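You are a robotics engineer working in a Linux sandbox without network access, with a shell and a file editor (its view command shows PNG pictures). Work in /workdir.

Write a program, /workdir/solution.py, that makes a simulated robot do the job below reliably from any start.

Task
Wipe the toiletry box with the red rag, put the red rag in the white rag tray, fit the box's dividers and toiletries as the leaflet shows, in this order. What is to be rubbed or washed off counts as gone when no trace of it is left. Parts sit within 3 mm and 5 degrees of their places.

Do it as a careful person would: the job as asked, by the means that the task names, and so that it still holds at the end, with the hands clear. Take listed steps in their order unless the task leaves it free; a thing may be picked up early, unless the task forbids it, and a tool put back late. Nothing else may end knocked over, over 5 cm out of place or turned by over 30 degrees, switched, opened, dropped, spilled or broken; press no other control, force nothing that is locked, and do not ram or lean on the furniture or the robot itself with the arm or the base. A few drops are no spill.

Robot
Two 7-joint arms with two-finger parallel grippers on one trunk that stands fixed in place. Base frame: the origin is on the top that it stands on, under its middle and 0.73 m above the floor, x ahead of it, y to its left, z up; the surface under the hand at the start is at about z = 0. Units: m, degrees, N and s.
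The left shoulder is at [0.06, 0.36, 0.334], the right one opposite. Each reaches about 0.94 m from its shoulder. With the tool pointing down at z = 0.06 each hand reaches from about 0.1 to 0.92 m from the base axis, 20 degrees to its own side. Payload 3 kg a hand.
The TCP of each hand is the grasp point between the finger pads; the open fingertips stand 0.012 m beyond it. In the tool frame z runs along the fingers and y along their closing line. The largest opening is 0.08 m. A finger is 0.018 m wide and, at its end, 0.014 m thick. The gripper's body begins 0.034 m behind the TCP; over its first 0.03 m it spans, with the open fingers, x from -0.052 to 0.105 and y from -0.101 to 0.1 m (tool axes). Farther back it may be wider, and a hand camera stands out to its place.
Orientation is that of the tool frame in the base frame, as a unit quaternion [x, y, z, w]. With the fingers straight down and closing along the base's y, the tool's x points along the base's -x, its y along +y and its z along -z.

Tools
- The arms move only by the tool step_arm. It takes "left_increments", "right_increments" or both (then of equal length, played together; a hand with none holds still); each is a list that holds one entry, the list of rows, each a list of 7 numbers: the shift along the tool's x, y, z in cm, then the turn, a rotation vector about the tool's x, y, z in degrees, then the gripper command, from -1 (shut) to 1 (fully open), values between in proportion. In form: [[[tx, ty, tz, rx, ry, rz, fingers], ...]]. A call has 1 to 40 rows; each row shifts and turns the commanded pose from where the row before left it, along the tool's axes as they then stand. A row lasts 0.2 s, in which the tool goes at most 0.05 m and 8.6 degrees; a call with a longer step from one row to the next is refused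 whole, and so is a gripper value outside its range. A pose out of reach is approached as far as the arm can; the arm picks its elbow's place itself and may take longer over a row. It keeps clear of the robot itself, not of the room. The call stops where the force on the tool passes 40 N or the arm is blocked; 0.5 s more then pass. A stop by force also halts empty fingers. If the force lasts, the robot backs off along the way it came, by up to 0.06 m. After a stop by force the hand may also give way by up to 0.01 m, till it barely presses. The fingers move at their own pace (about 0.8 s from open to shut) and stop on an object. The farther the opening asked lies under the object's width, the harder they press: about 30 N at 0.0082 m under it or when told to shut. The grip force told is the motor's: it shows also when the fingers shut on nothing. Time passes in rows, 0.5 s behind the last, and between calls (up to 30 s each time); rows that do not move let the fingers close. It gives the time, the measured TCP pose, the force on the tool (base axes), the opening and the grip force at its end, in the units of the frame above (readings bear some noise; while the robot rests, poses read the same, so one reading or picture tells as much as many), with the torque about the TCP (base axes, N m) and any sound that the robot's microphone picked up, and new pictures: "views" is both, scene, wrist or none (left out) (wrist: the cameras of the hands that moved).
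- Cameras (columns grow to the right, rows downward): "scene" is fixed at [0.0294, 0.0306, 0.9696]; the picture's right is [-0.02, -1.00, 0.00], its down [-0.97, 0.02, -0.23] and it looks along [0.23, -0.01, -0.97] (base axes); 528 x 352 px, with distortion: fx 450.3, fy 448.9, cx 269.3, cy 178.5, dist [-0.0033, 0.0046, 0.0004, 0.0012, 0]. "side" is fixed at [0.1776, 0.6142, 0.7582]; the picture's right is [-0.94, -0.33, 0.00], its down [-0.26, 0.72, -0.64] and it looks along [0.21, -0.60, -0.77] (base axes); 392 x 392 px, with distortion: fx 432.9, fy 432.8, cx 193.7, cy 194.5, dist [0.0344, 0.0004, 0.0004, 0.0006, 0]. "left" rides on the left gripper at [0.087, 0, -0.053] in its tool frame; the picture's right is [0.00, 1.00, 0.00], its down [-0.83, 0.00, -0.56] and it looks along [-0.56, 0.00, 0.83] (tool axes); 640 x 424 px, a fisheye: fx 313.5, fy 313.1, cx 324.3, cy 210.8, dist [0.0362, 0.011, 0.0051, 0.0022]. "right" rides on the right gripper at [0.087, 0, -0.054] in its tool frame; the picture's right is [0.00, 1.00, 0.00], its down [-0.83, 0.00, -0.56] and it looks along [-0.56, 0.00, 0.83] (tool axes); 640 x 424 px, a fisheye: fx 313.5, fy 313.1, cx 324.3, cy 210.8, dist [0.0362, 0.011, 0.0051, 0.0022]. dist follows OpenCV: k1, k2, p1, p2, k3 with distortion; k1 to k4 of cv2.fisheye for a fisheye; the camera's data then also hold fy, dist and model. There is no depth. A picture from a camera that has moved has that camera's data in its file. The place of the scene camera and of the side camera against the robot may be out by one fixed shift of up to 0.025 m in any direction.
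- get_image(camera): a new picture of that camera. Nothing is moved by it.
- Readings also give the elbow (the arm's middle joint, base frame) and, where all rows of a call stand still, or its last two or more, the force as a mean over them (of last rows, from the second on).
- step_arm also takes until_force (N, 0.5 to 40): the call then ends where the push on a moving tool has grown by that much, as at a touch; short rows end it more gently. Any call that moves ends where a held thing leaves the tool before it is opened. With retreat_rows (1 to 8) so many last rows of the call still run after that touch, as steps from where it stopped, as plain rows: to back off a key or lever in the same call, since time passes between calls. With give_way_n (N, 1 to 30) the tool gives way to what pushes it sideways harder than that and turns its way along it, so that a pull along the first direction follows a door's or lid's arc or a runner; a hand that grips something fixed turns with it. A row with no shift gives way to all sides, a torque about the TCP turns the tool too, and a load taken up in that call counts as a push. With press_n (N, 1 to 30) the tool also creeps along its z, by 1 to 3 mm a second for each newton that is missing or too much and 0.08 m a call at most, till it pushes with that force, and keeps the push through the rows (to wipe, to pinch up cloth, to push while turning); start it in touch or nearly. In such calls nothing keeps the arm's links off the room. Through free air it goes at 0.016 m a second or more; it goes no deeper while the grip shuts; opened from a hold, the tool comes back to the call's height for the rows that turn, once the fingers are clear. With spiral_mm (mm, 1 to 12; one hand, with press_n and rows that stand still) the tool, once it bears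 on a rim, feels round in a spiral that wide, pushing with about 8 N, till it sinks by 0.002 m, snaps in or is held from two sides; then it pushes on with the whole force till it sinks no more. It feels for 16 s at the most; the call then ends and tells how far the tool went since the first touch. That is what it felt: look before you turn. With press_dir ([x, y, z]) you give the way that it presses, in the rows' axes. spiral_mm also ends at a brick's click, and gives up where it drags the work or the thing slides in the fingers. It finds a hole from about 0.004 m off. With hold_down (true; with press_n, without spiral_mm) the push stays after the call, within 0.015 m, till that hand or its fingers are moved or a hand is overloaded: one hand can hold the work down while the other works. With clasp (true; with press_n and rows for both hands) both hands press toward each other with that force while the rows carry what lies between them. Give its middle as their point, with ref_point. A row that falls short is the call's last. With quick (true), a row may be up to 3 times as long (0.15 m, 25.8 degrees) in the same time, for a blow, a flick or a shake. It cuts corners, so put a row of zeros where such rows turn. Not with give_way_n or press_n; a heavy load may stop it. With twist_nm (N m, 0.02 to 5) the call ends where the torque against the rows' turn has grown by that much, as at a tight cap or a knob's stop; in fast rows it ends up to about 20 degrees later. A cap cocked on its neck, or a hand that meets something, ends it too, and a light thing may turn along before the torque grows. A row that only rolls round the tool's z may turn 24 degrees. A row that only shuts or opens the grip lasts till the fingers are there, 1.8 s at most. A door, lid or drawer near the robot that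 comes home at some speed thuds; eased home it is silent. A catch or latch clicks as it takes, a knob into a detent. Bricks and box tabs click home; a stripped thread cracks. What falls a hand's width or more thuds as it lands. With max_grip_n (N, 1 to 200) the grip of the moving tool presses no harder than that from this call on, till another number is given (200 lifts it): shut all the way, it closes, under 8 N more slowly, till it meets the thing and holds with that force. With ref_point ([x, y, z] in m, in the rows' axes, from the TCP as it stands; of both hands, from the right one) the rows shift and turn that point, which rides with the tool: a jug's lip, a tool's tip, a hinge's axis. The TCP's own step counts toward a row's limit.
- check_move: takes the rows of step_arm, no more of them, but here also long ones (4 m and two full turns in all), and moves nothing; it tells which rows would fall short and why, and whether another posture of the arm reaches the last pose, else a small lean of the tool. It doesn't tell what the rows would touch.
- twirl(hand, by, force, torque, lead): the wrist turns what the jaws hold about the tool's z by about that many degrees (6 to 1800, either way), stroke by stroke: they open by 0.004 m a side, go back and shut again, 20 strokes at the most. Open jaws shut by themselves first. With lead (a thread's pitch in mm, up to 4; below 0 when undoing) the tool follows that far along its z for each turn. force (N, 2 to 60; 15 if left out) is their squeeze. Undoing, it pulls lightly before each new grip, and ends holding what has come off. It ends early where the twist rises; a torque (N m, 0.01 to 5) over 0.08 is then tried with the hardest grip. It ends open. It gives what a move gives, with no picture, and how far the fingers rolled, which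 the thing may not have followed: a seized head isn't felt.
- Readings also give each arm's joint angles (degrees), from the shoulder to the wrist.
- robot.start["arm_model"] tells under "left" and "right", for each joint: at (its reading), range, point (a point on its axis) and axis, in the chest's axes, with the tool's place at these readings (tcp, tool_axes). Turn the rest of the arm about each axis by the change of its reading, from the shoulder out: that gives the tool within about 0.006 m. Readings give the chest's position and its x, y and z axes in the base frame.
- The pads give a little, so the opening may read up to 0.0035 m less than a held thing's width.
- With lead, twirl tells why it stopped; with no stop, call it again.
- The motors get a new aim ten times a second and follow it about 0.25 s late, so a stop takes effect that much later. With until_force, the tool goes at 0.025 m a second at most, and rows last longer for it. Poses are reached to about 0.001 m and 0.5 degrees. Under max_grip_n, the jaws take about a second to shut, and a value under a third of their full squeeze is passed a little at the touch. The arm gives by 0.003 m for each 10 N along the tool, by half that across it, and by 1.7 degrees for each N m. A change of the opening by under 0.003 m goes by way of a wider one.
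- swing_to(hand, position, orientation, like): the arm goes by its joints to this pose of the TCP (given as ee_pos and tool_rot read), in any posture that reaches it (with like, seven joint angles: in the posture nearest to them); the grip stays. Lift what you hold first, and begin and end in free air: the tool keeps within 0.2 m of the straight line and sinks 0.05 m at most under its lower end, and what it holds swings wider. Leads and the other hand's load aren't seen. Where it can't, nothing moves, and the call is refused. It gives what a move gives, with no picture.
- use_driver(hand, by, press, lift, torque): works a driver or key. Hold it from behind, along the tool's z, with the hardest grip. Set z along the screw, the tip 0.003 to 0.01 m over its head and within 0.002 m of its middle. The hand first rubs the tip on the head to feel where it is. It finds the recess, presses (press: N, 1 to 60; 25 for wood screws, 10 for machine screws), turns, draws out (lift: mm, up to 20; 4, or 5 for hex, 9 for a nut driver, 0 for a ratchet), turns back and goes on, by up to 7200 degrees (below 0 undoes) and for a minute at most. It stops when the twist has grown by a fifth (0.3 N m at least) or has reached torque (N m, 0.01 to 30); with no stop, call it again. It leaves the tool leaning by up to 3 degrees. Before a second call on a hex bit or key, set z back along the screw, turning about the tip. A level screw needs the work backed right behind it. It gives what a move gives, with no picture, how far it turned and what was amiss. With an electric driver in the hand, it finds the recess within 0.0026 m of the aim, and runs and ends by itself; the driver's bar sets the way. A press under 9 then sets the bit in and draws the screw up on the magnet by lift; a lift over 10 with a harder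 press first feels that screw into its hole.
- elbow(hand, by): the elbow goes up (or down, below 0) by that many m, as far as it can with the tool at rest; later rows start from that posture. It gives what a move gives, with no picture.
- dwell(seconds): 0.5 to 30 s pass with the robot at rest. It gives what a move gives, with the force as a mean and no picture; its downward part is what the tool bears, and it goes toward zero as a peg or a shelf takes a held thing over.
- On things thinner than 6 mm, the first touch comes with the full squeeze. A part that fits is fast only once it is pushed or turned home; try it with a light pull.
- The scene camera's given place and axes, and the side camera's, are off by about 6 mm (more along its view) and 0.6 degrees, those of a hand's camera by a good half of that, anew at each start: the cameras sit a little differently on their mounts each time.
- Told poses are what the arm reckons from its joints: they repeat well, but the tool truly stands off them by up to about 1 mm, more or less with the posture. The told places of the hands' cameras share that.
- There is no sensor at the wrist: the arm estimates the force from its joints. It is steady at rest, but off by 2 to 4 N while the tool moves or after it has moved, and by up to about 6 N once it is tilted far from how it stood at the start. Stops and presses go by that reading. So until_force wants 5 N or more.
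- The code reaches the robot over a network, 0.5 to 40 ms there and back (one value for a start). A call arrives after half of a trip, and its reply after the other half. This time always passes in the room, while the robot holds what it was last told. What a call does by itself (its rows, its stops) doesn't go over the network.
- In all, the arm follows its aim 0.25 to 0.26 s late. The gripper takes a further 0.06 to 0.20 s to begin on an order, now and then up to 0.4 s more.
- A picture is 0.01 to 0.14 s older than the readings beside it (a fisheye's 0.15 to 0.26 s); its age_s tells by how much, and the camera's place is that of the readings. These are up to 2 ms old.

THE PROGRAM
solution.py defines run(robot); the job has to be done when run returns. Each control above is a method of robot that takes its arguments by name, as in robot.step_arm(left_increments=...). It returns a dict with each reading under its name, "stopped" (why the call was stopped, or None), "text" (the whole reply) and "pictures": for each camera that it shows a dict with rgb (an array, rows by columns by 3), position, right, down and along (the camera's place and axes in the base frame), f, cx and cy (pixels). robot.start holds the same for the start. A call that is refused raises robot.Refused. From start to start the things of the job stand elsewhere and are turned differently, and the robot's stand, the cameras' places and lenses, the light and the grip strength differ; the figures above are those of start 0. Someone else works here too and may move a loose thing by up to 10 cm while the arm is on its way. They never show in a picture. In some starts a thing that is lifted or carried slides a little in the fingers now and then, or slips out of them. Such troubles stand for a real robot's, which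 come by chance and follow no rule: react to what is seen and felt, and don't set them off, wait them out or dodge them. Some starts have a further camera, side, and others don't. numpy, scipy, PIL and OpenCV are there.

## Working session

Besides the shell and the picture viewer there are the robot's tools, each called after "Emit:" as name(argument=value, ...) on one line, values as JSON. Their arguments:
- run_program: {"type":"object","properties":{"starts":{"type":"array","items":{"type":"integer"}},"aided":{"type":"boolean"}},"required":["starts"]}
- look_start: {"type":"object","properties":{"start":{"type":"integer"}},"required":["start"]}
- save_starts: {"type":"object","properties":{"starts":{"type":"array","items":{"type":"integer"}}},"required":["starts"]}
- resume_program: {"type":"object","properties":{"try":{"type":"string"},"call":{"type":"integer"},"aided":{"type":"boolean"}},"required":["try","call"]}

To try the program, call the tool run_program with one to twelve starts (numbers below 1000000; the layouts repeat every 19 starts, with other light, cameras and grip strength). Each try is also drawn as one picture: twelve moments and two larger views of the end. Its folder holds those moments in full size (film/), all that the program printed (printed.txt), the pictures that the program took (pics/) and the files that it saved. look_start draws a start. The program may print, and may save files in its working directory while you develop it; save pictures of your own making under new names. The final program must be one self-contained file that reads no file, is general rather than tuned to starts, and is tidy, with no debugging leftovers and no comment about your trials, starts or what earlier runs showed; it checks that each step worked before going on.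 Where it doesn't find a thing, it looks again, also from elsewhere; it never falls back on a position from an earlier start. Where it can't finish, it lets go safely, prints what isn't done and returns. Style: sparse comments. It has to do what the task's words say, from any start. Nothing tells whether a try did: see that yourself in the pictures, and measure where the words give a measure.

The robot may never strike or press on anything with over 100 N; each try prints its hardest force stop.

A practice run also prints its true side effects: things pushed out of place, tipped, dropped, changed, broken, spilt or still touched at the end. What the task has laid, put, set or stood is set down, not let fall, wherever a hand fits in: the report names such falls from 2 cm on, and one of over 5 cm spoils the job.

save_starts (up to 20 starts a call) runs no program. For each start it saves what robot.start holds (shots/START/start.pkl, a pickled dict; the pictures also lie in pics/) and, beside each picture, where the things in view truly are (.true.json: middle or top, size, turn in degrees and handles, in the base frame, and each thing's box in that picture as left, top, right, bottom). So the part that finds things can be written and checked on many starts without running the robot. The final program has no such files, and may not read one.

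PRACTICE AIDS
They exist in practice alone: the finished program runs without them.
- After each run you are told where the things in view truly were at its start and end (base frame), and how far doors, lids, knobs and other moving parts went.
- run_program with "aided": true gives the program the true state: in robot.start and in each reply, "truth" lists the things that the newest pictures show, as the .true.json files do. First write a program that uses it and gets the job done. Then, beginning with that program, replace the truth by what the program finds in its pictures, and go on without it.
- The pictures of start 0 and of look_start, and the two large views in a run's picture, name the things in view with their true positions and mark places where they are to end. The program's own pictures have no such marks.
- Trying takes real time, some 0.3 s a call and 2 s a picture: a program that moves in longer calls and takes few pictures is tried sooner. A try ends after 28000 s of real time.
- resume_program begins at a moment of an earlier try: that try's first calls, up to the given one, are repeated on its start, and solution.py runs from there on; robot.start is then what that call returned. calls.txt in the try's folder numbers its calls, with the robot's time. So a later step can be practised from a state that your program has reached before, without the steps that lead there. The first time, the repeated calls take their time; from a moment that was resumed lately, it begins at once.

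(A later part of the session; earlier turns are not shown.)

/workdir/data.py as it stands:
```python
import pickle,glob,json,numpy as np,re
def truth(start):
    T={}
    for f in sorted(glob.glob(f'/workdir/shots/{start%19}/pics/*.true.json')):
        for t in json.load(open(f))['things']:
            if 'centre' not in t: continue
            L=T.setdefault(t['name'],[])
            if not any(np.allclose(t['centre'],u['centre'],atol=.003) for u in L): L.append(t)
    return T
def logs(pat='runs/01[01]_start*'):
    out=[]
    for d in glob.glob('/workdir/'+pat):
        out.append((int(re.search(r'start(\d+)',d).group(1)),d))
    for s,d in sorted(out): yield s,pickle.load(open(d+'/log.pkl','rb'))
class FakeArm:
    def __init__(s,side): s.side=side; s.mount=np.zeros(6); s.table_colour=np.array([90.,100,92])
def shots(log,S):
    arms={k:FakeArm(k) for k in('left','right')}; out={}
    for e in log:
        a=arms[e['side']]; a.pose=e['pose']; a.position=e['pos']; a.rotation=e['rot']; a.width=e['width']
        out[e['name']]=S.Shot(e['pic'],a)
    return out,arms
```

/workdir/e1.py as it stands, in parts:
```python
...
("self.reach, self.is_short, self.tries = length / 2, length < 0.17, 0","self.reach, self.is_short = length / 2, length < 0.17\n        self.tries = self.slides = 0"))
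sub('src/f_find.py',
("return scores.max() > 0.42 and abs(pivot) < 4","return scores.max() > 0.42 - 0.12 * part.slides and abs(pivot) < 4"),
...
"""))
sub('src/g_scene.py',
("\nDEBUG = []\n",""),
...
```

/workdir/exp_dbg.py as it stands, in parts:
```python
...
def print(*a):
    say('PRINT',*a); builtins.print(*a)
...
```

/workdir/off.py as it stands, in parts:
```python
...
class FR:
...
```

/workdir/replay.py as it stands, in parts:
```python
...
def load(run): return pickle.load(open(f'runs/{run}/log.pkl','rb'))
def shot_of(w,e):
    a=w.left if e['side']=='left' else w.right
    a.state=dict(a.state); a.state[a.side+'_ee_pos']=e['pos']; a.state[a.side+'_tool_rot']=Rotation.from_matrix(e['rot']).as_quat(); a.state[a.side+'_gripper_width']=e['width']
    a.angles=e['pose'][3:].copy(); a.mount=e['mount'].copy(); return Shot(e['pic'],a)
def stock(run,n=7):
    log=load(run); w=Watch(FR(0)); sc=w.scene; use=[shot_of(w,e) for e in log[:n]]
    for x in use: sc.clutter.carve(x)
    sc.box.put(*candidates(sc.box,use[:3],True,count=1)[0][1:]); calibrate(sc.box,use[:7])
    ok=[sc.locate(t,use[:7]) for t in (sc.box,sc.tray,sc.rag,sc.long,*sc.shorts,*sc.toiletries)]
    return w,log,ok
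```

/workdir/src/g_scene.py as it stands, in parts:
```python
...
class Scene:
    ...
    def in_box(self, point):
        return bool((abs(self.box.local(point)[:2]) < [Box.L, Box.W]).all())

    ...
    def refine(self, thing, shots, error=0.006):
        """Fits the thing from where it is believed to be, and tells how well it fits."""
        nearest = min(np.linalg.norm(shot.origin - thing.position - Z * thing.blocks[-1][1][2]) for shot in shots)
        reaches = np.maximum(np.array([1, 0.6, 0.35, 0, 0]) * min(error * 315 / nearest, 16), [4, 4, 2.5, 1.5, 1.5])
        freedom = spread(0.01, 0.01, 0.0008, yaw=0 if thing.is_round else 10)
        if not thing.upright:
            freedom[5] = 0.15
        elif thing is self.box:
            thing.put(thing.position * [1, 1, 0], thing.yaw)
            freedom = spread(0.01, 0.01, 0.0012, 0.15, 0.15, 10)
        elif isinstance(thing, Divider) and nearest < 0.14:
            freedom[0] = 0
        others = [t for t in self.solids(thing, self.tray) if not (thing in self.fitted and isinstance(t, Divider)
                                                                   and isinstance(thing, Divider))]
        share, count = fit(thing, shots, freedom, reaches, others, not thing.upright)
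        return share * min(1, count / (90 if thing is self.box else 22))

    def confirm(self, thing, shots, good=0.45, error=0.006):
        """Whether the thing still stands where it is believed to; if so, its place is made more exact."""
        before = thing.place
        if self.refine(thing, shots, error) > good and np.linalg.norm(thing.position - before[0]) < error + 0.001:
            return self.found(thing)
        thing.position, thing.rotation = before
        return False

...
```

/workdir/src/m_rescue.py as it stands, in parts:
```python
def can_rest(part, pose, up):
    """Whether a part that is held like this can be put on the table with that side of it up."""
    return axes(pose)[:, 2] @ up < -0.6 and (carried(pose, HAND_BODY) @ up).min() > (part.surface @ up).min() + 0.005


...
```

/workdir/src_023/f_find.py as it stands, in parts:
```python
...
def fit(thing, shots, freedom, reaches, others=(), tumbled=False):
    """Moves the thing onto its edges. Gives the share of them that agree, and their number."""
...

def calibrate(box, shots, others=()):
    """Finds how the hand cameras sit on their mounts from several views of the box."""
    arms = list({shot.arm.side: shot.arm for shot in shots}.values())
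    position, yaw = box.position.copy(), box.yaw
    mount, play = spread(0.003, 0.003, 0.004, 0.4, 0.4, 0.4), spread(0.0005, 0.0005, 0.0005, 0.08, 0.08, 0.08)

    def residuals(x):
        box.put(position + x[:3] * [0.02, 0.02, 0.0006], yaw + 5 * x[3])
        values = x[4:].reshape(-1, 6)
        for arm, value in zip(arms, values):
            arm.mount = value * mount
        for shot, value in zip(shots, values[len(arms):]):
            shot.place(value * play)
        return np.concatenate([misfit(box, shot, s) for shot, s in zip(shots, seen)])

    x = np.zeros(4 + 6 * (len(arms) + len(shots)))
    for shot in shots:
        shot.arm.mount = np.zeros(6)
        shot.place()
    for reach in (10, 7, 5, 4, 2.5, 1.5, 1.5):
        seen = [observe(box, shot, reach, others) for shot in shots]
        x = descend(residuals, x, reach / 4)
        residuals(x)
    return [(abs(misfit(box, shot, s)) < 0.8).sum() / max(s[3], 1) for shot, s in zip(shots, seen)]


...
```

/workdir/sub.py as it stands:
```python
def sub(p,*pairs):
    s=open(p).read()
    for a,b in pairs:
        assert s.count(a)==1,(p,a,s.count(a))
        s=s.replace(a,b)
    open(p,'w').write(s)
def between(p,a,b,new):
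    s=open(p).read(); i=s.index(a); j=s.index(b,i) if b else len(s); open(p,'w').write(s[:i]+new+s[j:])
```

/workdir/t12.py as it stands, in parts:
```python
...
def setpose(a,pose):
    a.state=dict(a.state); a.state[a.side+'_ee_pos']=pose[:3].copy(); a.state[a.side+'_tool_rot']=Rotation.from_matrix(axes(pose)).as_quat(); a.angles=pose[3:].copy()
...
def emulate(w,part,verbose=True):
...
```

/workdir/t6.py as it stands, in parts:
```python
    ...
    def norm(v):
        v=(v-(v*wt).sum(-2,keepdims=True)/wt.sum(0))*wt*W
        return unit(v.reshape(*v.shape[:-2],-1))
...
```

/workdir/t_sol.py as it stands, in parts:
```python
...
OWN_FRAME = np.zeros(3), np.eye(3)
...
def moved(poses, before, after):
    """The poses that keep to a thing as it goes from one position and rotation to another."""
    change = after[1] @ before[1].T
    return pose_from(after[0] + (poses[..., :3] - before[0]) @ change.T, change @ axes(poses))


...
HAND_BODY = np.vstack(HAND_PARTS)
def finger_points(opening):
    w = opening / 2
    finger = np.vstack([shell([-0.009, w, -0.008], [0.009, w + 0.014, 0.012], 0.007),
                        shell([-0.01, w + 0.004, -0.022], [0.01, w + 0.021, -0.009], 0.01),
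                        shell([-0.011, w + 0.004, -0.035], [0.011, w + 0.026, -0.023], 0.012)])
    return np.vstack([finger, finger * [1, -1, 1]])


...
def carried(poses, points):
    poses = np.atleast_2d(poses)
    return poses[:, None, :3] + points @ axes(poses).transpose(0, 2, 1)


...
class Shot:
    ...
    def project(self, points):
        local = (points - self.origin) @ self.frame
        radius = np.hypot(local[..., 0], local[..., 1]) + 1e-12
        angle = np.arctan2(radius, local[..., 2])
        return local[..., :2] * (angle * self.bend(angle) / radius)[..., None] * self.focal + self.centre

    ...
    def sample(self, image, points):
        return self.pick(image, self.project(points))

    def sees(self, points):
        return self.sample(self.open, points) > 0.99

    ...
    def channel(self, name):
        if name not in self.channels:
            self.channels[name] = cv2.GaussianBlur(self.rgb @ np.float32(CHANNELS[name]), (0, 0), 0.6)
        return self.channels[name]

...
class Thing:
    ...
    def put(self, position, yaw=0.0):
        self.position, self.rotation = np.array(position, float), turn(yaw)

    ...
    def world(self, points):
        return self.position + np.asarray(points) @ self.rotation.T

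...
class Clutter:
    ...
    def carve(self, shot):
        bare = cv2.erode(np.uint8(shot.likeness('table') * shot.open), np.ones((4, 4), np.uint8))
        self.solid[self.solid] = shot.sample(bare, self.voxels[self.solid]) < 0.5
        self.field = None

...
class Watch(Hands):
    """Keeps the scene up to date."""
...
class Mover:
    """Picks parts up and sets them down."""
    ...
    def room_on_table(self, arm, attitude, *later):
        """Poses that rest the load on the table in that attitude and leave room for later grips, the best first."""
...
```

```bash
cd /workdir; cat replay.py; cat > t31.py <<'E'
from t12 import *
def rebuild(run,i,upto=None):
    w,log,ok=stock(run); sc=w.scene
    for e in log[7:i+1]: sc.clutter.carve(shot_of(w,e))
    for t in (sc.box,*sc.parts):
        if t.name in log[i]['belief']: t.position,t.rotation=log[i]['belief'][t.name]
    return w,sc,log
if __name__=='__main__':
    w,sc,log=rebuild(sys.argv[1],int(sys.argv[2])); part=sc.parts[int(sys.argv[3])]; part.in_holder=False
    pickle.dump(sc,open('v/sc.pkl','wb'))
    emulate(w,part)
E
python t31.py 025_start5 20 0;  echo ==== 6;  sed -n '/LETGO first/,$p' runs/025_start6/trace.txt | grep -v '   check\|confirm\|locate \|look_at\|update\|sight' | cut -c1-170 | head -100
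```

```text
# scene from a run's first pictures
from off import *
from t2 import tru
import glob
def load(run): return pickle.load(open(f'runs/{run}/log.pkl','rb'))
def shot_of(w,e):
    a=w.left if e['side']=='left' else w.right
    a.state=dict(a.state); a.state[a.side+'_ee_pos']=e['pos']; a.state[a.side+'_tool_rot']=Rotation.from_matrix(e['rot']).as_quat(); a.state[a.side+'_gripper_width']=e['width']
    a.angles=e['pose'][3:].copy(); a.mount=e['mount'].copy(); return Shot(e['pic'],a)
def stock(run,n=7):
    log=load(run); w=Watch(FR(0)); sc=w.scene; use=[shot_of(w,e) for e in log[:n]]
    for x in use: sc.clutter.carve(x)
    sc.box.put(*candidates(sc.box,use[:3],True,count=1)[0][1:]); calibrate(sc.box,use[:7])
    ok=[sc.locate(t,use[:7]) for t in (sc.box,sc.tray,sc.rag,sc.long,*sc.shorts,*sc.toiletries)]
    return w,log,ok
  plan 0.8s right grip [  -0.054    0.007    0.024 -160.548    4.478   77.535] 0.044 hand [  0.254  -0.      0.015 179.698  20.      0.   ] regrips 1
  meet 1.0s giver [  0.35  -0.08   0.29 -46.25  47.52  20.09] taker [   0.29   -0.      0.33 -195.47   -2.32   50.6 ] grip [ 0.055  0.     0.012 -0.    45.     0.   ] 0.006 gap 0.023
  room 1.0s 0 
==== 6
LETGO first short divider
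PRINT Trying again: the first short divider slipped out
     locate_fallen first short divider   -> True err [-0.4  0.7  4.8] yaw 0.3 tilt 90/79 at [135. -23.   8.]
     locate_fallen first short divider   -> True err [ 52.1 141.7  87.6] yaw 8.5 tilt 90/114 at [187. 118.  91.]
     examine first short divider   -> True 
     examine first short divider  -> True 
=== stand up first short divider
t124   play right 2 {'until_force': 8} [187.2 117.3 111.5] F [ 1.1 -0.6  1.4] w14.2 
t126   play right 7 {'until_force': 5} [187.4 118.3  98.2] F [ 0.2 -0.9  0.4] w14.2 
t129   play right 9 {'press_n': 5} [148.1 122.3  83.9] F [ 1.4 -0.5  0.5] w14.2 
     locate_fallen first short divider   -> True err [0.  0.1 4.3] yaw 0.2 tilt 90/79 at [135. -24.   7.]
     locate_fallen first short divider   -> False err [ 0.   0.1 19. ] yaw 15.0 tilt 90/0 at [135. -24.  22.]
     examine first short divider   -> False 
     examine first short divider  -> False 
t176 snap 22 survey<search right [ 400.9 -219.   356.2] [ 0. 34.  0.] w79.9 
t178 snap 23 survey<search right [341.4  19.2 328.2] [ 0. 34.  0.] w79.9 
t185 snap 24 survey<search left [401.6 359.3 357.9] [ 0. 34.  0.] w79.9 
     locate_fallen first short divider   -> False err [-0.6 -1.2 19. ] yaw 15.0 tilt 90/0 at [134. -25.  22.]
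     examine first short divider  -> False 
     locate_fallen first short divider   -> False err [ 143.7 -286.7   -8. ] yaw 4.0 tilt 0/0 at [ 432. -309.   22.]
     examine first short divider  -> False 
t231 snap 31 survey<search right [ 462.3 -299.8  337.5] [ 0. 34.  0.] w79.9 
t234 snap 32 survey<search right [401.5 -59.9 306.7] [ 0. 34.  0.] w79.9 
t240 snap 33 survey<search left [461.9 280.  337. ] [ 0. 34.  0.] w79.9 
     locate_fallen first short divider   -> True err [-0.1  0.4  4.2] yaw 0.2 tilt 90/80 at [135. -24.   7.]
     locate_fallen first short divider   -> True err [-0.1  1.1  1.3] yaw 0.3 tilt 90/93 at [135. -23.   4.]
     examine first short divider   -> True 
     examine first short divider  -> True 
     drag_out first short divider ->  
     look_around first short divider ->  
t312   play left 2 {'until_force': 8} [161.5 -29.3  26.9] F [ 0.5  0.1 -1.2] w13.9 
t313   play left 7 {'until_force': 5} [160.5 -30.5  20.3] F [-0.1  1.9  0.4] w13.9 stopped in row 6 (left hand): the force on the tool changed by as much as was asked; th
t316   play left 9 {'press_n': 5} [150.4 -68.3  19.7] F [2.2 1.1 3.3] w13.9 
     locate_fallen first short divider   -> True err [-0.8  0.5  1.8] yaw -0.0 tilt 90/94 at [129. -49.   5.]
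     examine first short divider  -> True 
     drag_out first short divider ->  
     look_around first short divider ->  
     look_around first short divider ->  
t375 snap 53 pick<set_aside left [ 281.7 -110.4   81.9] [ 9.3 10.  -0. ] w23.8 
     grasp long divider left [ 282. -111.   37.] [ 9. 10.  0.] grip [ 0.  0. 29.] [ 0. 10.  0.] w 0.006
t378   play left 1 {'until_force': 12} [ 282.5 -110.8   37.4] F [ 0.2  0.2 -1. ] w23.8 
t380 snap 54 grasp<grasp left [ 282.4 -110.6   37.1] [ 9.2 10.   0. ] w5.6 HELD long divider err [-0.6  0.4  0.4] yaw 0.4 tilt 0/0
     width 5.6 F [0.5 1.2 0.1]
t392   play left 2 {'until_force': 6} [ 379.8 -199.    32.2] F [0.  1.9 0.9] w5.6 
t394   play left 4 {'until_force': 14, 'max_grip_n': 6} [ 380.1 -201.2   25.8] F [1.2 3.3 7.5] w5.9 
t395   play left 1 {'max_grip_n': 200} [ 380.2 -201.2   25.7] F [0.8 3.4 8.6] w5.6 
     put_away  ->  
     set_aside long divider -> True 
t412   play left 2 {'until_force': 8} [151.9 -56.3  28.1] F [0.4 2.8 0.4] w13.5 
t413   play left 8 {'until_force': 5} [152.9 -56.7  21. ] F [0.8 0.9 1.8] w13.5 stopped in row 6 (left hand): the force on the tool changed by as much as was asked; the c
t416   play left 9 {'press_n': 5} [141.1 -94.4  20.8] F [2.4 4.3 5.1] w13.5 
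     locate_fallen first short divider   -> True err [0.2 0.9 1.6] yaw -0.3 tilt 90/93 at [122. -73.   5.]
     examine first short divider  -> True 
     drag_out first short divider ->  
     grasp first short divider left [160. -88.  12.] [-201.    0.    0.] grip [-41.  10.  21.] [ -0.  -0. -93.] w 0.044
t456   play left 1 {'until_force': 12} [159.8 -87.2  12.3] F [0.3 0.6 0. ] w61.7 
     width 42.9 F [0.5 1.8 3.8]
t479   play right 3 {'until_force': 12} [432.9 120.5 288.6] F [ 0.3 -0.7  1.1] w26.1 
     take_over   -> True 
t498   play right 2 {'until_force': 6} [406.5 267.4  16.4] F [-0.1  1.1  0.5] w5.6 
t499   play right 2 {'until_force': 14, 'max_grip_n': 6} [407.6 266.3  22.6] F [ 0.4  0.  -1.1] w5.9 
t500   play right 1 {'max_grip_n': 200} [407.6 266.3  22.5] F [ 0.3 -0.4 -1.6] w5.6 
     put_away  ->  
===== first short divider
t513 snap 60 pick<fit right [386.  253.5  74.7] [30.1 10.   0. ] w24.1 
     grasp first short divider right [386. 254.  30.] [30. 10. -0.] grip [30.  0. 29.] [ 0. 10.  0.] w 0.006
t516   play right 1 {'until_force': 12} [385.4 255.4  29.8] F [-0.5 -0.3  0.4] w24.1 
t518 snap 61 grasp<grasp right [386.5 254.5  29.6] [30. 10. -0.] w5.6 HELD first short divider err [0.1 0.3 0.7] yaw -0.1 tilt 0/0
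     width 5.6 F [-0.1 -0.1 -0.8]
t529   play right 2 {'until_force': 10} [194.  145.3 118.9] F [ 0.9 -0.1  0.3] w5.6 
t549   play right 2 {'until_force': 10} [192.9 142.5  67.1] F [ 0.1 -1.4  0.1] w5.6 
t553   play right 1 {'until_force': 12} [193.5 142.2  35.6] F [-0.2 -0.4  1.2] w5.6 stopped in row 1 (right hand): the force on the tool changed by as much as was asked; 
     slide_down   -> True 
t560   play right 11 {'until_force': 10} [189.5 113.4  63.9] F [0.3 0.1 0.9] w0.0 stopped in row 9 (right hand): the force on the tool changed by as much as was asked; th
t561   play right 6 {'until_force': 20} [189.9 113.2  64. ] F [-0.4  0.9  1.2] w0.0 stopped in row 5 (right hand): the force on the tool changed by as much as was asked; 
     push_home  first short divider -> 0.002158235475403024 
PRINT Trying again: the first short divider is not home
===== first short divider
t570 snap 66 pick<fit right [189.1 111.7  80.8] [83.1  9.8  0.1] w24.4 
     grasp first short divider right [189. 111.  37.] [83. 10.  0.] grip [ 0.  0. 29.] [ 0. 10.  0.] w 0.006
t573   play right 1 {'until_force': 12} [188.8 111.3  36.8] F [0.2 0.  1.1] w24.4 
t575 snap 67 grasp<grasp right [189.9 111.6  36.9] [83.   9.8  0.1] w5.6 HELD first short divider err [-0.2 -0.5  1.7] yaw 0.1 tilt 0/0
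     width 5.6 F [ 0.1 -0.3  0.5]
t583   play right 2 {'until_force': 10} [190.3 115.4 119.5] F [0.6 0.1 0.3] w5.6 
t604   play right 3 {'until_force': 10} [189.9 112.3  67.2] F [ 2.  -0.2  0.5] w5.6 
t607   play right 1 {'until_force': 12} [190.4 112.8  36.8] F [-1.1 -1.8  7.1] w5.6 
     slide_down   -> True 
t614   play right 11 {'until_force': 10} [190.7 113.6  63.9] F [ 0.5 -0.4  1.9] w0.0 stopped in row 9 (right hand): the force on the tool changed by as much as was asked;
     push_home  first short divider -> 0.001107768088794786 
===== second short divider
t622 snap 72 pick<fit right [271.3 -29.1  82. ] [189.5   0.    0. ] w23.8 
     grasp second short divider right [271. -30.  51.] [189.   0.   0.] grip [ 0.  0. 42.] [0. 0. 0.] w 0.006
t625   play right 1 {'until_force': 12} [271.2 -30.5  50. ] F [1.2 0.1 1. ] w23.8 
t628 snap 73 grasp<grasp right [271.2 -30.6  50.9] [189.4   0.    0. ] w5.6 HELD second short divider err [0.1 0.4 0.7] yaw 0.3 tilt 0/0
     width 5.6 F [ 2.1 -0.6 -0.3]
t645   play right 2 {'until_force': 6} [341.4 219.5  62. ] F [ 1.6 -0.5  0.9] w5.0 
t648   play right 14 {'until_force': 14, 'max_grip_n': 6} [341.2 219.9  43.6] F [ 0.9  0.7 -0.7] w5.9 stopped in row 10 (right hand): the force on the tool changed by as 
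t649   play right 1 {'max_grip_n': 200} [341.2 219.9  43.5] F [0.1 0.6 0.1] w5.6 
     put_away  ->  
PRINT Trying again: the second short divider slid in the fingers
```

```bash
cd /workdir; cat off.py | head -60; cat > t32.py <<'E'
from t12 import *
sc=pickle.load(open('v/sc.pkl','rb')); w=Watch(FR(0)); w.scene=sc; m=Mover(w); part=sc.parts[0]
a=w.left; a.load=part
for g in ([0.055,0,0.012,0,45,0],[0.055,0,0.032,0,45,0],[0.055,0,0.032,0,25,0],[0.04,0,0.012,0,45,0],[-0.055,0,0.012,0,45,0]):
    g=np.array(g); part.put([0.3,0,0.3],0); setpose(a,moved(g,OWN_FRAME,part.place))
    print(g,can_rest(part,g,Z),carried(g,HAND_BODY)[0,:,2].min(),carried(g,finger_points(0.026))[0,:,2].min(),len(m.room_on_table(a,np.eye(3))))
E
python t32.py
```

```text
# offline: scene from the logs, planner checks
import os,sys; os.system('cat src/*.py > t_sol.py')
from data import *
import t_sol as S, time
from t_sol import *
np.set_printoptions(suppress=True,linewidth=220,precision=3)
class FR:
    class Refused(Exception): pass
    def __init__(s,k): s.start=pickle.load(open(f'shots/{k}/start.pkl','rb'))
def build(s,log):
    w=Watch(FR(s)); sh,arms=shots(log,S); sc=w.scene
    use=[sh[k] for k in 's0 s1 s2 box0 box1 lbox0 lbox1'.split()]
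    for x in use: sc.clutter.carve(x)
    sc.box.put(*candidates(sc.box,use[:3],True,count=1)[0][1:]); calibrate(sc.box,use)
    ok=[sc.locate(t,use) for t in (sc.box,sc.tray,sc.rag,sc.long,*sc.shorts,*sc.toiletries)]
    return w,ok
def cmap(sc):
    h=(sc.clutter.shape()*np.arange(1,30)).max(2).astype(float)
    im=cv2.applyColorMap(np.uint8(h*8.5),cv2.COLORMAP_JET); im[h==0]=0
    im=cv2.resize(im,None,fx=3,fy=3,interpolation=cv2.INTER_NEAREST)
    for t in sc.solids():
        for p in t.world(t.surface):
            i,j=((p[:2]-[-.1,-.75])/.01*3+1).astype(int); im[i,j]=255
    for p in sc.rag.cells[::5]:
        i,j=((p[:2]-[-.1,-.75])/.01*3+1).astype(int); im[i,j]=(255,0,255)
    return im[::-1,::-1]
if __name__=='__main__':
    from dbg import sheet
    ims=[];W={}
    for s,log in logs():
        t=time.time(); w,ok=build(s,log); print(s,all(ok) or ok,round(time.time()-t,1)); ims.append(cmap(w.scene)); W[s]=w.scene
    pickle.dump(W,open('v/scenes.pkl','wb')); sheet(ims,3)
[ 0.055  0.     0.012  0.    45.     0.   ] True 0.00705025253169417 -0.002849242404917497 0
[ 0.055  0.     0.032  0.    45.     0.   ] True 0.02705025253169417 0.017150757595082503 10
[ 0.055  0.     0.032  0.    25.     0.   ] True 0.05129139033142883 0.017320742199893907 10
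[ 0.04   0.     0.012  0.    45.     0.   ] True 0.00705025253169417 -0.002849242404917497 0
[-0.055  0.     0.012  0.    45.     0.   ] True 0.00705025253169417 -0.002849242404917497 0
```

```bash
cd /workdir; awk '$2>=236 && $2<=250' runs/025_start13/calls.txt; cat > solution.py <<'E'
import numpy as np
def run(robot):
    print(robot.start['text'][:1500])
    print(robot.start['right_joint angles'], robot.start['right_elbow'])
    r=robot.check_move(right_increments=[[[0,0,3,0,0,0,-1],[0,0,3,0,0,0,-1],[0,0,3,0,0,0,-1],[0,0,3,0,0,0,-1]]]); print(r['text'][:900])
    r=robot.elbow(hand='right',by=0.1); print(r['text'][:300]); print(r['right_joint angles'], r['right_elbow'],r['right_ee_pos'])
    r=robot.step_arm(right_increments=[[[0,0,3,0,0,0,-1],[0,0,3,0,0,0,-1]]],until_force=10); print(r['text'][:500]);print(r['right_joint angles'], r['right_elbow'],r['right_ee_pos'])
E
```

```text
180 237.0 s step_arm
181 237.0 s get_image
182 238.4 s step_arm
183 238.6 s check_move
184 244.5 s step_arm
185 244.5 s get_image
186 246.8 s step_arm
187 247.7 s step_arm
188 247.8 s check_move
189 249.1 s step_arm
190 249.1 s get_image
```

Emit:
resume_program(try="025_start13", call=186)

```text
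start 13: the program ran to its end; ended at 249 s after 3 calls; force stops 0; side effects: ca cross1 is still touched; picture: runs/026_start13/film.png
truly, at the start (base frame, m): red rag middle [0.305, 0.262, 0.017], its own corners [[0.24, 0.318, 0.001], [0.245, 0.27, 0.001], [0.364, 0.178, 0.001], [0.358, 0.334, 0.016]], 43% lying open; toiletry box middle [0.214, 0.042, 0.04], turned -138.0 degrees; white rag tray top [0.435, 0.265, 0.004], turned -90.0 degrees; short divider middle [0.297, -0.142, 0.03], turned 0.0 degrees; short divider middle [0.297, -0.182, 0.03], turned 0.0 degrees; long divider middle [0.296, -0.222, 0.03], turned 0.0 degrees; toner bottle middle [0.485, -0.057, 0.069], turned -109.0 degrees; lotion bottle middle [0.504, -0.311, 0.055], turned -163.0 degrees; balm pot middle [0.408, -0.281, 0.034], turned -10.0 degrees; light switch rocker middle [0.735, 0.35, 0.463], turned to 7.0 degrees (shut -7.0, open 7.0); white rag tray middle [0.435, 0.265, 0.013], turned -90.0 degrees; toiletry leaflet middle [0.627, 0.049, 0.133], turned -89.0 degrees; ring peg middle [0.435, -0.37, 0.028], turned -90.0 degrees; ring peg middle [0.435, -0.41, 0.028], turned -90.0 degrees; tall side middle [0.29, -0.38, 0.081], turned 0.0 degrees; divider holder middle [0.297, -0.182, 0.01], turned 0.0 degrees
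truly, at the end (base frame, m): red rag middle [0.305, 0.262, 0.017], its own corners [[0.24, 0.318, 0.001], [0.245, 0.27, 0.001], [0.364, 0.178, 0.001], [0.358, 0.334, 0.016]], 43% lying open; toiletry box middle [0.214, 0.042, 0.04], turned -138.0 degrees; white rag tray top [0.435, 0.265, 0.004], turned -90.0 degrees; short divider middle [0.188, 0.019, 0.028], turned -48.0 degrees; short divider middle [0.248, 0.06, 0.16], turned 132.0 degrees; long divider middle [0.295, -0.222, 0.03], turned -1.0 degrees; toner bottle middle [0.485, -0.057, 0.069], turned -109.0 degrees; lotion bottle middle [0.504, -0.311, 0.055], turned -163.0 degrees; balm pot middle [0.408, -0.281, 0.034], turned -10.0 degrees; divider holder middle [0.295, -0.182, 0.01], turned -1.0 degrees; white rag tray middle [0.435, 0.265, 0.013], turned -90.0 degrees; address label middle [0.28, 0.7, 0.075], turned -90.0 degrees; toiletry leaflet middle [0.627, 0.049, 0.133], turned -89.0 degrees; label feeder middle [0.306, 0.7, 0.038], turned -90.0 degrees; light switch rocker middle [0.735, 0.35, 0.463], turned to 7.0 degrees (shut -7.0, open 7.0)
truly, parts that move: light switch rocker turns from -7 (shut) to 7 (open) degrees: 7 at the start, 7 to 7 on the way, 7 at the end
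clock: 246.8
left_ee_pos: [0.3795, 0.4996, 0.361]
left_tool_rot: [-0.085, 0.988, -0.011, -0.13]
left_force: [0.0, 0.3, -1.8]
left_moment: [-0.14, 0.23, -0.07]
left_gripper_width: 0.0627
left_finger_force: 0.0
left_joint angles: [-31.4, -27.5, 8.3, 139.5, 0.1, 82.3, -14.6]
left_elbow: [0.0041, 0.312, 0.652]
right_ee_pos: [0.2399, 0.0664, 0.1744]
right_tool_rot: [0.91, -0.407, 0.077, 0.03]
right_force: [-1.6, -0.6, -0.3]
right_moment: [0.05, 0.02, -0.01]
right_gripper_width: 0.0055
right_finger_force: 44.0
right_joint angles: [163.8, -44.0, -92.1, 136.4, -60.0, 66.1, -20.8]
right_elbow: [0.2961, -0.343, 0.5591]
right hand out of reach, approached as far as the arm can: row 1 (row 1: joint 1 at its end (1 is at the shoulder); short by 0.023 m and 1.0 degrees)
right joints allow a turn about the tool's z of: [140.0, -190.0]
chest position: [-0.0, 0.0002, 0.334]
chest axes: [[1.0, 0.0, 0.0], [0.0, 1.0, 0.0], [0.0, 0.0, 1.0]]
[163.8, -44.0, -92.1, 136.4, -60.0, 66.1, -20.8] [0.2961, -0.343, 0.5591]
right hand would fall short: row 1, 2, 3 (row 1: joint 1 at its end (1 is at the shoulder); short by 0.024 m and 0.0 degrees; another posture of the arm reaches the last pose)
clock: 247.6
left_ee_pos: [0.3796, 0.4997, 0.361]
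left_tool_rot: [-0.085, 0.988, -0.011, -0.13]
left_force: [0.0, -0.2, -2.0]
left_moment: [-0.11, 0.18, -0.05]
left_gripper_width: 0.0627
left_finger_force: 0.1
left_joint angles: [-31.4, -27.4, 8.3, 139.5, 0.1, 82.3, -14.6]
left_elbow: [0.0041, 0.312
[163.8, -42.6, -92.4, 136.5, -59.0, 65.0, -21.4] [0.2909, -0.3409, 0.5639] [0.2402, 0.0664, 0.1744]
clock: 248.6
left_ee_pos: [0.3796, 0.4997, 0.361]
left_tool_rot: [-0.085, 0.988, -0.011, -0.13]
left_force: [0.6, 0.0, -1.4]
left_moment: [-0.25, 0.28, -0.05]
left_gripper_width: 0.0627
left_finger_force: 0.0
left_joint angles: [-31.4, -27.4, 8.3, 139.5, 0.1, 82.3, -14.6]
left_elbow: [0.0041, 0.312, 0.652]
right_ee_pos: [0.2423, 0.0657, 0.1688]
right_tool_rot: [0.909, -0.408, 0.078, 0.026]
right_force: [-1.5, -0.4, 0.2]
right_moment: [-0.11, 0.17, 0.12]
right_gripper_width: 0.0055
right_finger_f
[163.8, -56.4, -90.3, 135.7, -69.1, 75.2, -16.2] [0.3359, -0.3541, 0.508] [0.2423, 0.0657, 0.1688]
```

```bash
cd /workdir; grep -B14 -A6 "passed its limit" runs/025_start10/trace.txt | grep -v '   check\|confirm\|locate ' | cut -c1-200; echo; echo === 10b;  sed -n '/slid in the/,/push_home/p' runs/025_start10/trace.txt | grep -v '   check\|confirm\|locate \|look_at' | cut -c1-170 | head -24; echo === 1; sed -n '/LETGO long/,/===== long/p' runs/025_start1/trace.txt | grep -v '   check\|confirm\|locate \|look_at\|update\|sight' | cut -c1-170 | head -60
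```

```text
LETGO second short divider
PRINT Trying again: the second short divider slipped out
t138 snap 16 look_at<view right [254.5  16.3 207.9] [62.8 34.   0. ] w79.7 
t140 snap 17 look_at<view right [356.3  83.1 207.1] [62.8 34.   0. ] w79.7 
t142 snap 18 look_at<view right [248.2 138.5 207.1] [62.8 34.   0. ] w79.7 
     locate_fallen second short divider   -> True err [1.8 0.2 1.3] yaw -0.1 tilt 90/91 at [324.  60.   4.]
     examine second short divider  -> True 
=== stand up second short divider
t159   play right 2 {'until_force': 8} [273.8  46.7  25.9] F [-1.1  0.1  0.8] w14.4 
t161   play right 7 {'until_force': 5} [273.5  46.4  18.4] F [-1.   1.6 -0.3] w14.4 stopped in row 6 (right hand): the force on the tool changed by as much as was asked; the 
t163   play right 9 {'press_n': 5} [296.6  53.   18.5] F [-0.2  0.7 -0.9] w14.4 stopped in row 7 (right hand): the force on the tool passed its limit at 40 N (the reading
t169 snap 19 look_at<view right [346.7  48.5 207.5] [55. 34.  0.] w79.9 
t171 snap 20 look_at<view right [455.7  98.9 206.4] [55. 34.  0.] w79.9 
t173 snap 21 look_at<view right [356.5 169.4 207.7] [55. 34.  0.] w79.9 

=== 10b
PRINT Trying again: the second short divider slid in the fingers
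===== second short divider
t322 snap 34 pick<fit right [439.8 139.7  73.3] [104.9   0.    0. ] w23.6 
     grasp second short divider right [440. 140.  29.] [105.   0.   0.] grip [ 0.  0. 29.] [0. 0. 0.] w 0.006
t325   play right 1 {'until_force': 12} [440.2 139.4  29.9] F [0.4 1.  0.2] w23.6 
t329 snap 35 grasp<grasp right [441.4 139.4  28.6] [104.8   0.    0. ] w5.8 HELD second short divider err [0.2 0.3 0.2] yaw -0.1 tilt 1/0
     width 5.8 F [-0.2  2.   0.3]
t333   play right 17 {} [360.3 144.8 193.8] F [ 0.5  1.2 -0.3] w0.0 stopped in row 11 (right hand): the held thing left the tool; the commanded pose is now th heard: thud
PRINT Trying again: the second short divider slipped out
     locate_fallen second short divider   -> True err [ 0.1 -0.  -0. ] yaw -0.1 tilt 0/0 at [439. 146.  22.]
     examine second short divider  -> True 
===== second short divider
t356 snap 40 pick<fit right [439.5 146.7  73.2] [103.8   0.    0. ] w23.6 
     grasp second short divider right [439. 146.  28.] [104.   0.   0.] grip [ 0.  0. 29.] [0. 0. 0.] w 0.006
t359   play right 1 {'until_force': 12} [439.4 146.2  28.6] F [-0.9  0.3 -0.2] w23.6 
t360 snap 41 grasp<grasp right [439.3 146.2  28.6] [103.8   0.    0. ] w5.8 HELD second short divider err [ 0.3  0.2 -0.5] yaw -0.2 tilt 1/0
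     width 5.8 F [0.3 0.7 0.3]
t366 snap 42 sight<bring right [222.8 153.7 184.1] [101.7  -0.1  -0.8] w5.8 HELD second short divider err [-0.2 -0.3 -1. ] yaw 0.0 tilt 1/0
     update  -> True err [-0.2 -0.3 -1. ] yaw 0.0 tilt 1/0 off [-0. -0. -0.]
t370   play right 2 {'until_force': 10} [223.3 153.2 120.2] F [1.  0.6 0.6] w5.8 
t370 snap 43 sight<bring right [223.3 153.2 120.2] [101.3  -0.1  -0.6] w5.8 HELD second short divider err [ 0.3  0.2 -0.9] yaw 0.4 tilt 1/0
     update  -> True err [ 0.3  0.2 -0.9] yaw 0.4 tilt 1/0 off [ 0. -0. -0.]
t390   play right 4 {'until_force': 10} [221.6 156.3  67. ] F [-0.5  1.2 -0.6] w5.8 
t390 snap 44 sight<feel_in right [221.6 156.3  67. ] [101.9  -0.   -0.5] w5.8 HELD second short divider err [ 0.6  0.3 -0.1] yaw 0.1 tilt 1/0
=== 1
LETGO long divider
PRINT Trying again: the long divider slipped out
     locate_fallen long divider   -> True err [ 0.1 -0.6  2.1] yaw 0.1 tilt 116/119 at [188.  -1.  14.]
     examine long divider  -> True 
=== stand up long divider
t218   play left 2 {'until_force': 8} [187.9  -0.8  37.8] F [ 0.   1.6 -0.6] w14.0 
t219   play left 8 {'until_force': 5} [188.2  -1.2  32.7] F [1.  2.1 0. ] w14.0 stopped in row 4 (left hand): the force on the tool changed by as much as was asked; the c
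t223   play left 16 {'press_n': 5} [267.1  12.7  24.4] F [-0.6  1.6  3.9] w14.3 
     locate_fallen long divider   -> True err [-0.8 -0.3  2.3] yaw 0.2 tilt 93/94 at [220.   7.  10.]
     examine long divider  -> True 
     drag_out long divider ->  
     look_around long divider ->  
t270   play left 2 {'until_force': 8} [220.4   6.8  33.1] F [0.1 1.5 1.9] w14.3 
t272   play left 8 {'until_force': 5} [220.8   6.5  26.2] F [0.9 0.7 1.2] w14.3 stopped in row 6 (left hand): the force on the tool changed by as much as was asked; the c
t274   play left 9 {'press_n': 5} [260.4  13.8  25.2] F [-1.4  1.1  2.5] w14.6 
     locate_fallen long divider   -> True err [-0.6 -0.9  1.1] yaw -0.1 tilt 94/98 at [241.  10.   9.]
     examine long divider  -> True 
     drag_out long divider ->  
     look_around long divider ->  
t319   play left 2 {'until_force': 8} [241.7  10.8  31.8] F [0.  2.6 0.9] w13.8 
t321   play left 7 {'until_force': 5} [241.6   9.9  25.9] F [0.1 3.3 2.3] w13.8 stopped in row 5 (left hand): the force on the tool changed by as much as was asked; the c
t323   play left 8 {'press_n': 5} [280.7  16.6  24.7] F [-2.3 -0.8  3.4] w14.0 
     locate_fallen long divider   -> True err [-0.7 -0.3  0.2] yaw 0.2 tilt 90/91 at [269.  15.   7.]
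     examine long divider  -> True 
     drag_out long divider ->  
     grasp long divider right [364.  31.  12.] [190.  -0.   0.] grip [-94.   9.  22.] [ -2.  -0. -91.] w 0.044
t357   play right 1 {'until_force': 12} [363.7  31.5  12.4] F [1.5 0.1 2. ] w62.1 
     width 42.9 F [1.4 0.7 1.6]
t372   play left 3 {'until_force': 12} [275.4 -34.8 327.9] F [-0.8  1.2  1.1] w25.9 
     take_over   -> True 
t396   play left 2 {'until_force': 6} [ 300.3 -120.2   36.4] F [ 1.7  0.5 -1. ] w5.4 
t397   play left 5 {'until_force': 14, 'max_grip_n': 6} [ 300.6 -120.7   28.5] F [ 1.3  0.5 -0.5] w5.9 stopped in row 5 (left hand): the force on the tool changed by as m
t399   play left 1 {'max_grip_n': 200} [ 300.5 -120.7   28.4] F [ 1.3  0.5 -0.7] w5.4 
     put_away  ->  
===== long divider
```

```bash
cd /workdir; cp -r src src_025; python - <<'E'
from sub import *
sub('src/f_find.py',('''def calibrate(box, shots, others=()):''','''def slip_of(divider, shots):
    """How far a standing divider is off along itself, going by its ends."""
    shifts, score = np.arange(-0.035, 0.0355, 0.001), 0
    x = np.outer((-1, 1), divider.reach + np.arange(-0.0055, 0.006, 0.001)) + shifts[:, None, None]
    points = divider.world(x[..., None] * X + Z * divider.height)
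    for shot in shots:
        light = np.log(shot.sample(shot.channel('grey'), points) + 10)
        fall = np.median(light[..., :6], -1) - np.median(light[..., 6:], -1)
        score += (np.minimum(fall, 0.5) * shot.sees(points).all(-1)).sum(1) / len(shots)
    return shifts[score.argmax()] * (score.max() > score[abs(shifts) < 0.002].max() + 0.25)


def calibrate(box, shots, others=()):'''))
sub('src/g_scene.py',('''        share, count = fit(thing, shots, freedom, reaches, others, not thing.upright)
''','''        share, count = fit(thing, shots, freedom, reaches, others, not thing.upright)
        free_ends = isinstance(thing, Divider) and thing.upright and freedom[0] and thing not in self.fitted
        if free_ends and slip_of(thing, shots):
            thing.position = thing.world(X * slip_of(thing, shots))
            share, count = fit(thing, shots, freedom, reaches, others)
'''))
E
cat > t33.py <<'E'
from t31 import *
import collections
res=collections.defaultdict(list)
runs=sorted(glob.glob('runs/023_*'))[int(sys.argv[1])::2]+sorted(glob.glob('runs/025_*'))[int(sys.argv[1])::2]
for r in runs:
    log=load(r[5:]); w=Watch(FR(0)); sc=w.scene
    for i,e in enumerate(log[7:45],7):
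        if 'look_at<view' not in e['tag'] or not e['truth']: continue
        for t in (sc.box,sc.tray,*sc.parts):
            if t.name in e['belief']: t.position,t.rotation=e['belief'][t.name]
        if sc.box.position is None: continue
        shot=None
        for p in sc.parts[:3]:
            if p.position is None or not p.upright or sc.in_box(p.position) or np.linalg.norm((p.position-e['pos'])[:2])>0.1: continue
            tr=[t for t in e['truth'] if t['name'] in p.name and 'centre' in t and not t.get('tilt')]
            tr=[t for t in tr if np.linalg.norm(np.array(t['centre'])-p.world(p.middle))<0.02]
            if not tr: continue
            shot=shot or shot_of(w,e); c=np.array(tr[0]['centre']); keep=p.place; p.foot=keep[0][2]
            for d in (0,5,-9,17,-26):
                p.position=np.r_[c[:2],keep[0][2]]+keep[1][:,0]*d/1e3; p.rotation=keep[1]
                ok=sc.confirm(p,[shot],0.62)
                err=(p.position-c)@keep[1][:,0]*1e3
                res[d].append((ok,err))
                if (ok and abs(err)>3) or (d==0 and not ok): print(r[5:],i,p.name,d,ok,'%.1f'%err,'%.0f'%(1e3*slip_of(p,[shot])))
            p.position,p.rotation=keep
for d,v in res.items(): v=np.array(v,float); print(d,len(v),'accepted',v[:,0].sum(),'wrong',(v[:,0]*(abs(v[:,1])>3)).sum())
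E
python t33.py 0 > v/a.txt 2>&1 & python t33.py 1 > v/b.txt 2>&1; wait; tail -n 30 v/a.txt v/b.txt
```

```text
==> v/a.txt <==
023_start41 13 second short divider 0 False 0.0 20
023_start41 13 second short divider 17 True 18.3 0
025_start13 11 second short divider -9 True -8.1 0
025_start13 11 second short divider 17 True 16.5 -0
025_start13 11 second short divider -26 True -26.0 0
025_start3 18 long divider -9 True -3.8 0
025_start6 27 long divider -9 True -14.5 0
0 85 accepted 84.0 wrong 0.0
5 85 accepted 84.0 wrong 0.0
-9 85 accepted 3.0 wrong 3.0
17 85 accepted 2.0 wrong 2.0
-26 85 accepted 1.0 wrong 1.0

==> v/b.txt <==
023_start37 26 long divider 0 False 0.0 0
025_start16 7 first short divider 0 False 0.0 0
025_start16 13 long divider -9 True -15.0 -0
025_start5 7 long divider 0 False 0.0 0
025_start5 14 second short divider -9 True -6.0 0
025_start5 14 long divider 17 True 13.6 -0
025_start5 14 long divider -26 True -26.0 0
025_start8 7 second short divider 0 False 0.0 0
0 93 accepted 89.0 wrong 0.0
5 93 accepted 88.0 wrong 0.0
-9 93 accepted 2.0 wrong 2.0
17 93 accepted 1.0 wrong 1.0
-26 93 accepted 1.0 wrong 1.0
```

```bash
cd /workdir; cat > t34.py <<'E'
from t31 import *
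ims=[]
for r,i,k in (('023_start41',13,1),('025_start13',11,1),('023_start37',26,2),('025_start5',7,2)):
    log=load(r); w=Watch(FR(0)); sc=w.scene; e=log[i]; p=sc.parts[k]; p.position,p.rotation=e['belief'][p.name]; shot=shot_of(w,e)
    im=np.uint8(np.clip(shot.rgb,0,255)); im=cv2.resize(im,None,fx=2,fy=2,interpolation=cv2.INTER_CUBIC)
    px=shot.project(p.world([[s*p.reach,0,p.height] for s in (-1,1)]))*2
    for q in px: cv2.circle(im,tuple(np.int32(q+.5)),3,(255,0,0),1)
    c=np.int32(px.mean(0)); im=np.pad(im,((400,400),(400,400),(0,0)))[c[1]+400-300:c[1]+400+300,c[0]+400-160:c[0]+400+160]
    ims.append(im)
cv2.imwrite('v/m.png',np.hstack(ims)[...,::-1])
E
python t34.py
```

```text
(no output)
```

View /workdir/v/m.png

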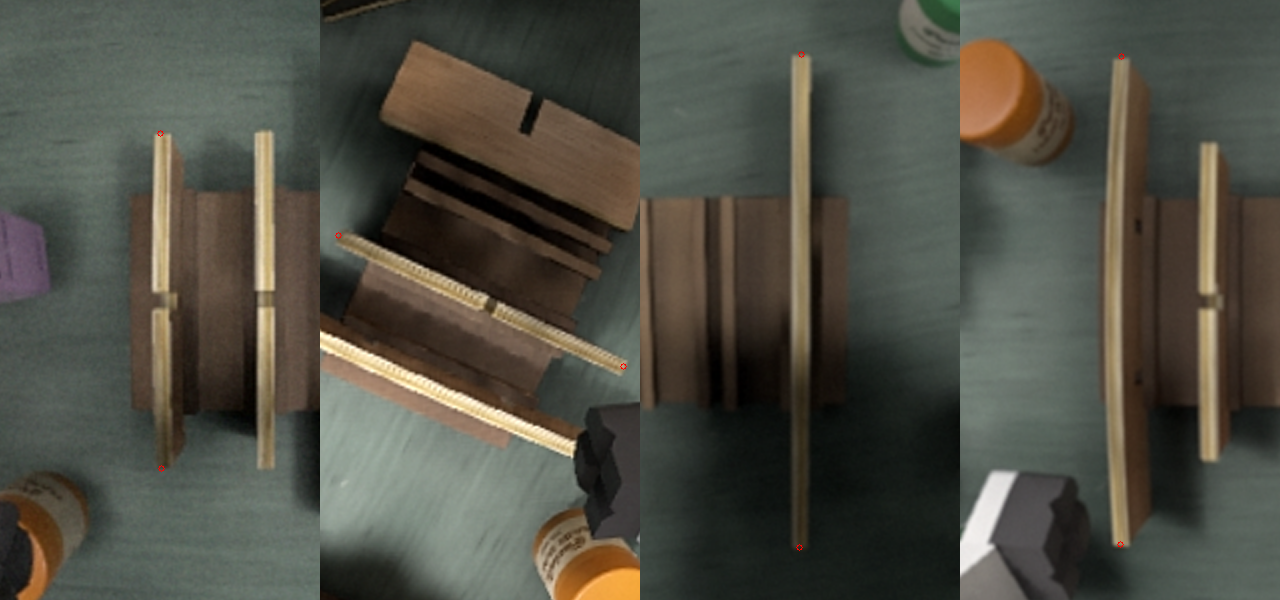

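```bash
cd /workdir; python - <<'E'
from sub import *
sub('src/f_find.py',('''        light = np.log(shot.sample(shot.channel('grey'), points) + 10)
        fall = np.median(light[..., :6], -1) - np.median(light[..., 6:], -1)
        score += (np.minimum(fall, 0.5) * shot.sees(points).all(-1)).sum(1) / len(shots)
''','''        wood = shot.sample(np.log(shot.light) + 2 * (shot.red - shot.blue), points)
        fall = wood[..., :6].mean(-1) - wood[..., 6:].mean(-1)
        score += (np.tanh(fall) * shot.sees(points).all(-1)).sum(1) / len(shots)
'''),('score[abs(shifts) < 0.002].max() + 0.25)','score[abs(shifts) < 0.0005].max() + 0.15)'))
E
python t33.py 0 > v/a.txt 2>&1 & python t33.py 1 > v/b.txt 2>&1; wait; tail -n 30 v/a.txt v/b.txt
```

```text
==> v/a.txt <==
0 85 accepted 85.0 wrong 0.0
5 85 accepted 85.0 wrong 0.0
-9 85 accepted 0.0 wrong 0.0
17 85 accepted 0.0 wrong 0.0
-26 85 accepted 0.0 wrong 0.0

==> v/b.txt <==
023_start37 26 long divider 0 False 0.0 0
025_start16 7 first short divider 0 False 0.0 0
025_start2 16 second short divider 0 False 0.0 29
025_start5 7 long divider 0 False 0.0 0
025_start5 14 second short divider -9 True -6.0 0
025_start8 7 second short divider 0 False 0.0 0
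0 93 accepted 88.0 wrong 0.0
5 93 accepted 86.0 wrong 0.0
-9 93 accepted 1.0 wrong 1.0
17 93 accepted 0.0 wrong 0.0
-26 93 accepted 0.0 wrong 0.0
```

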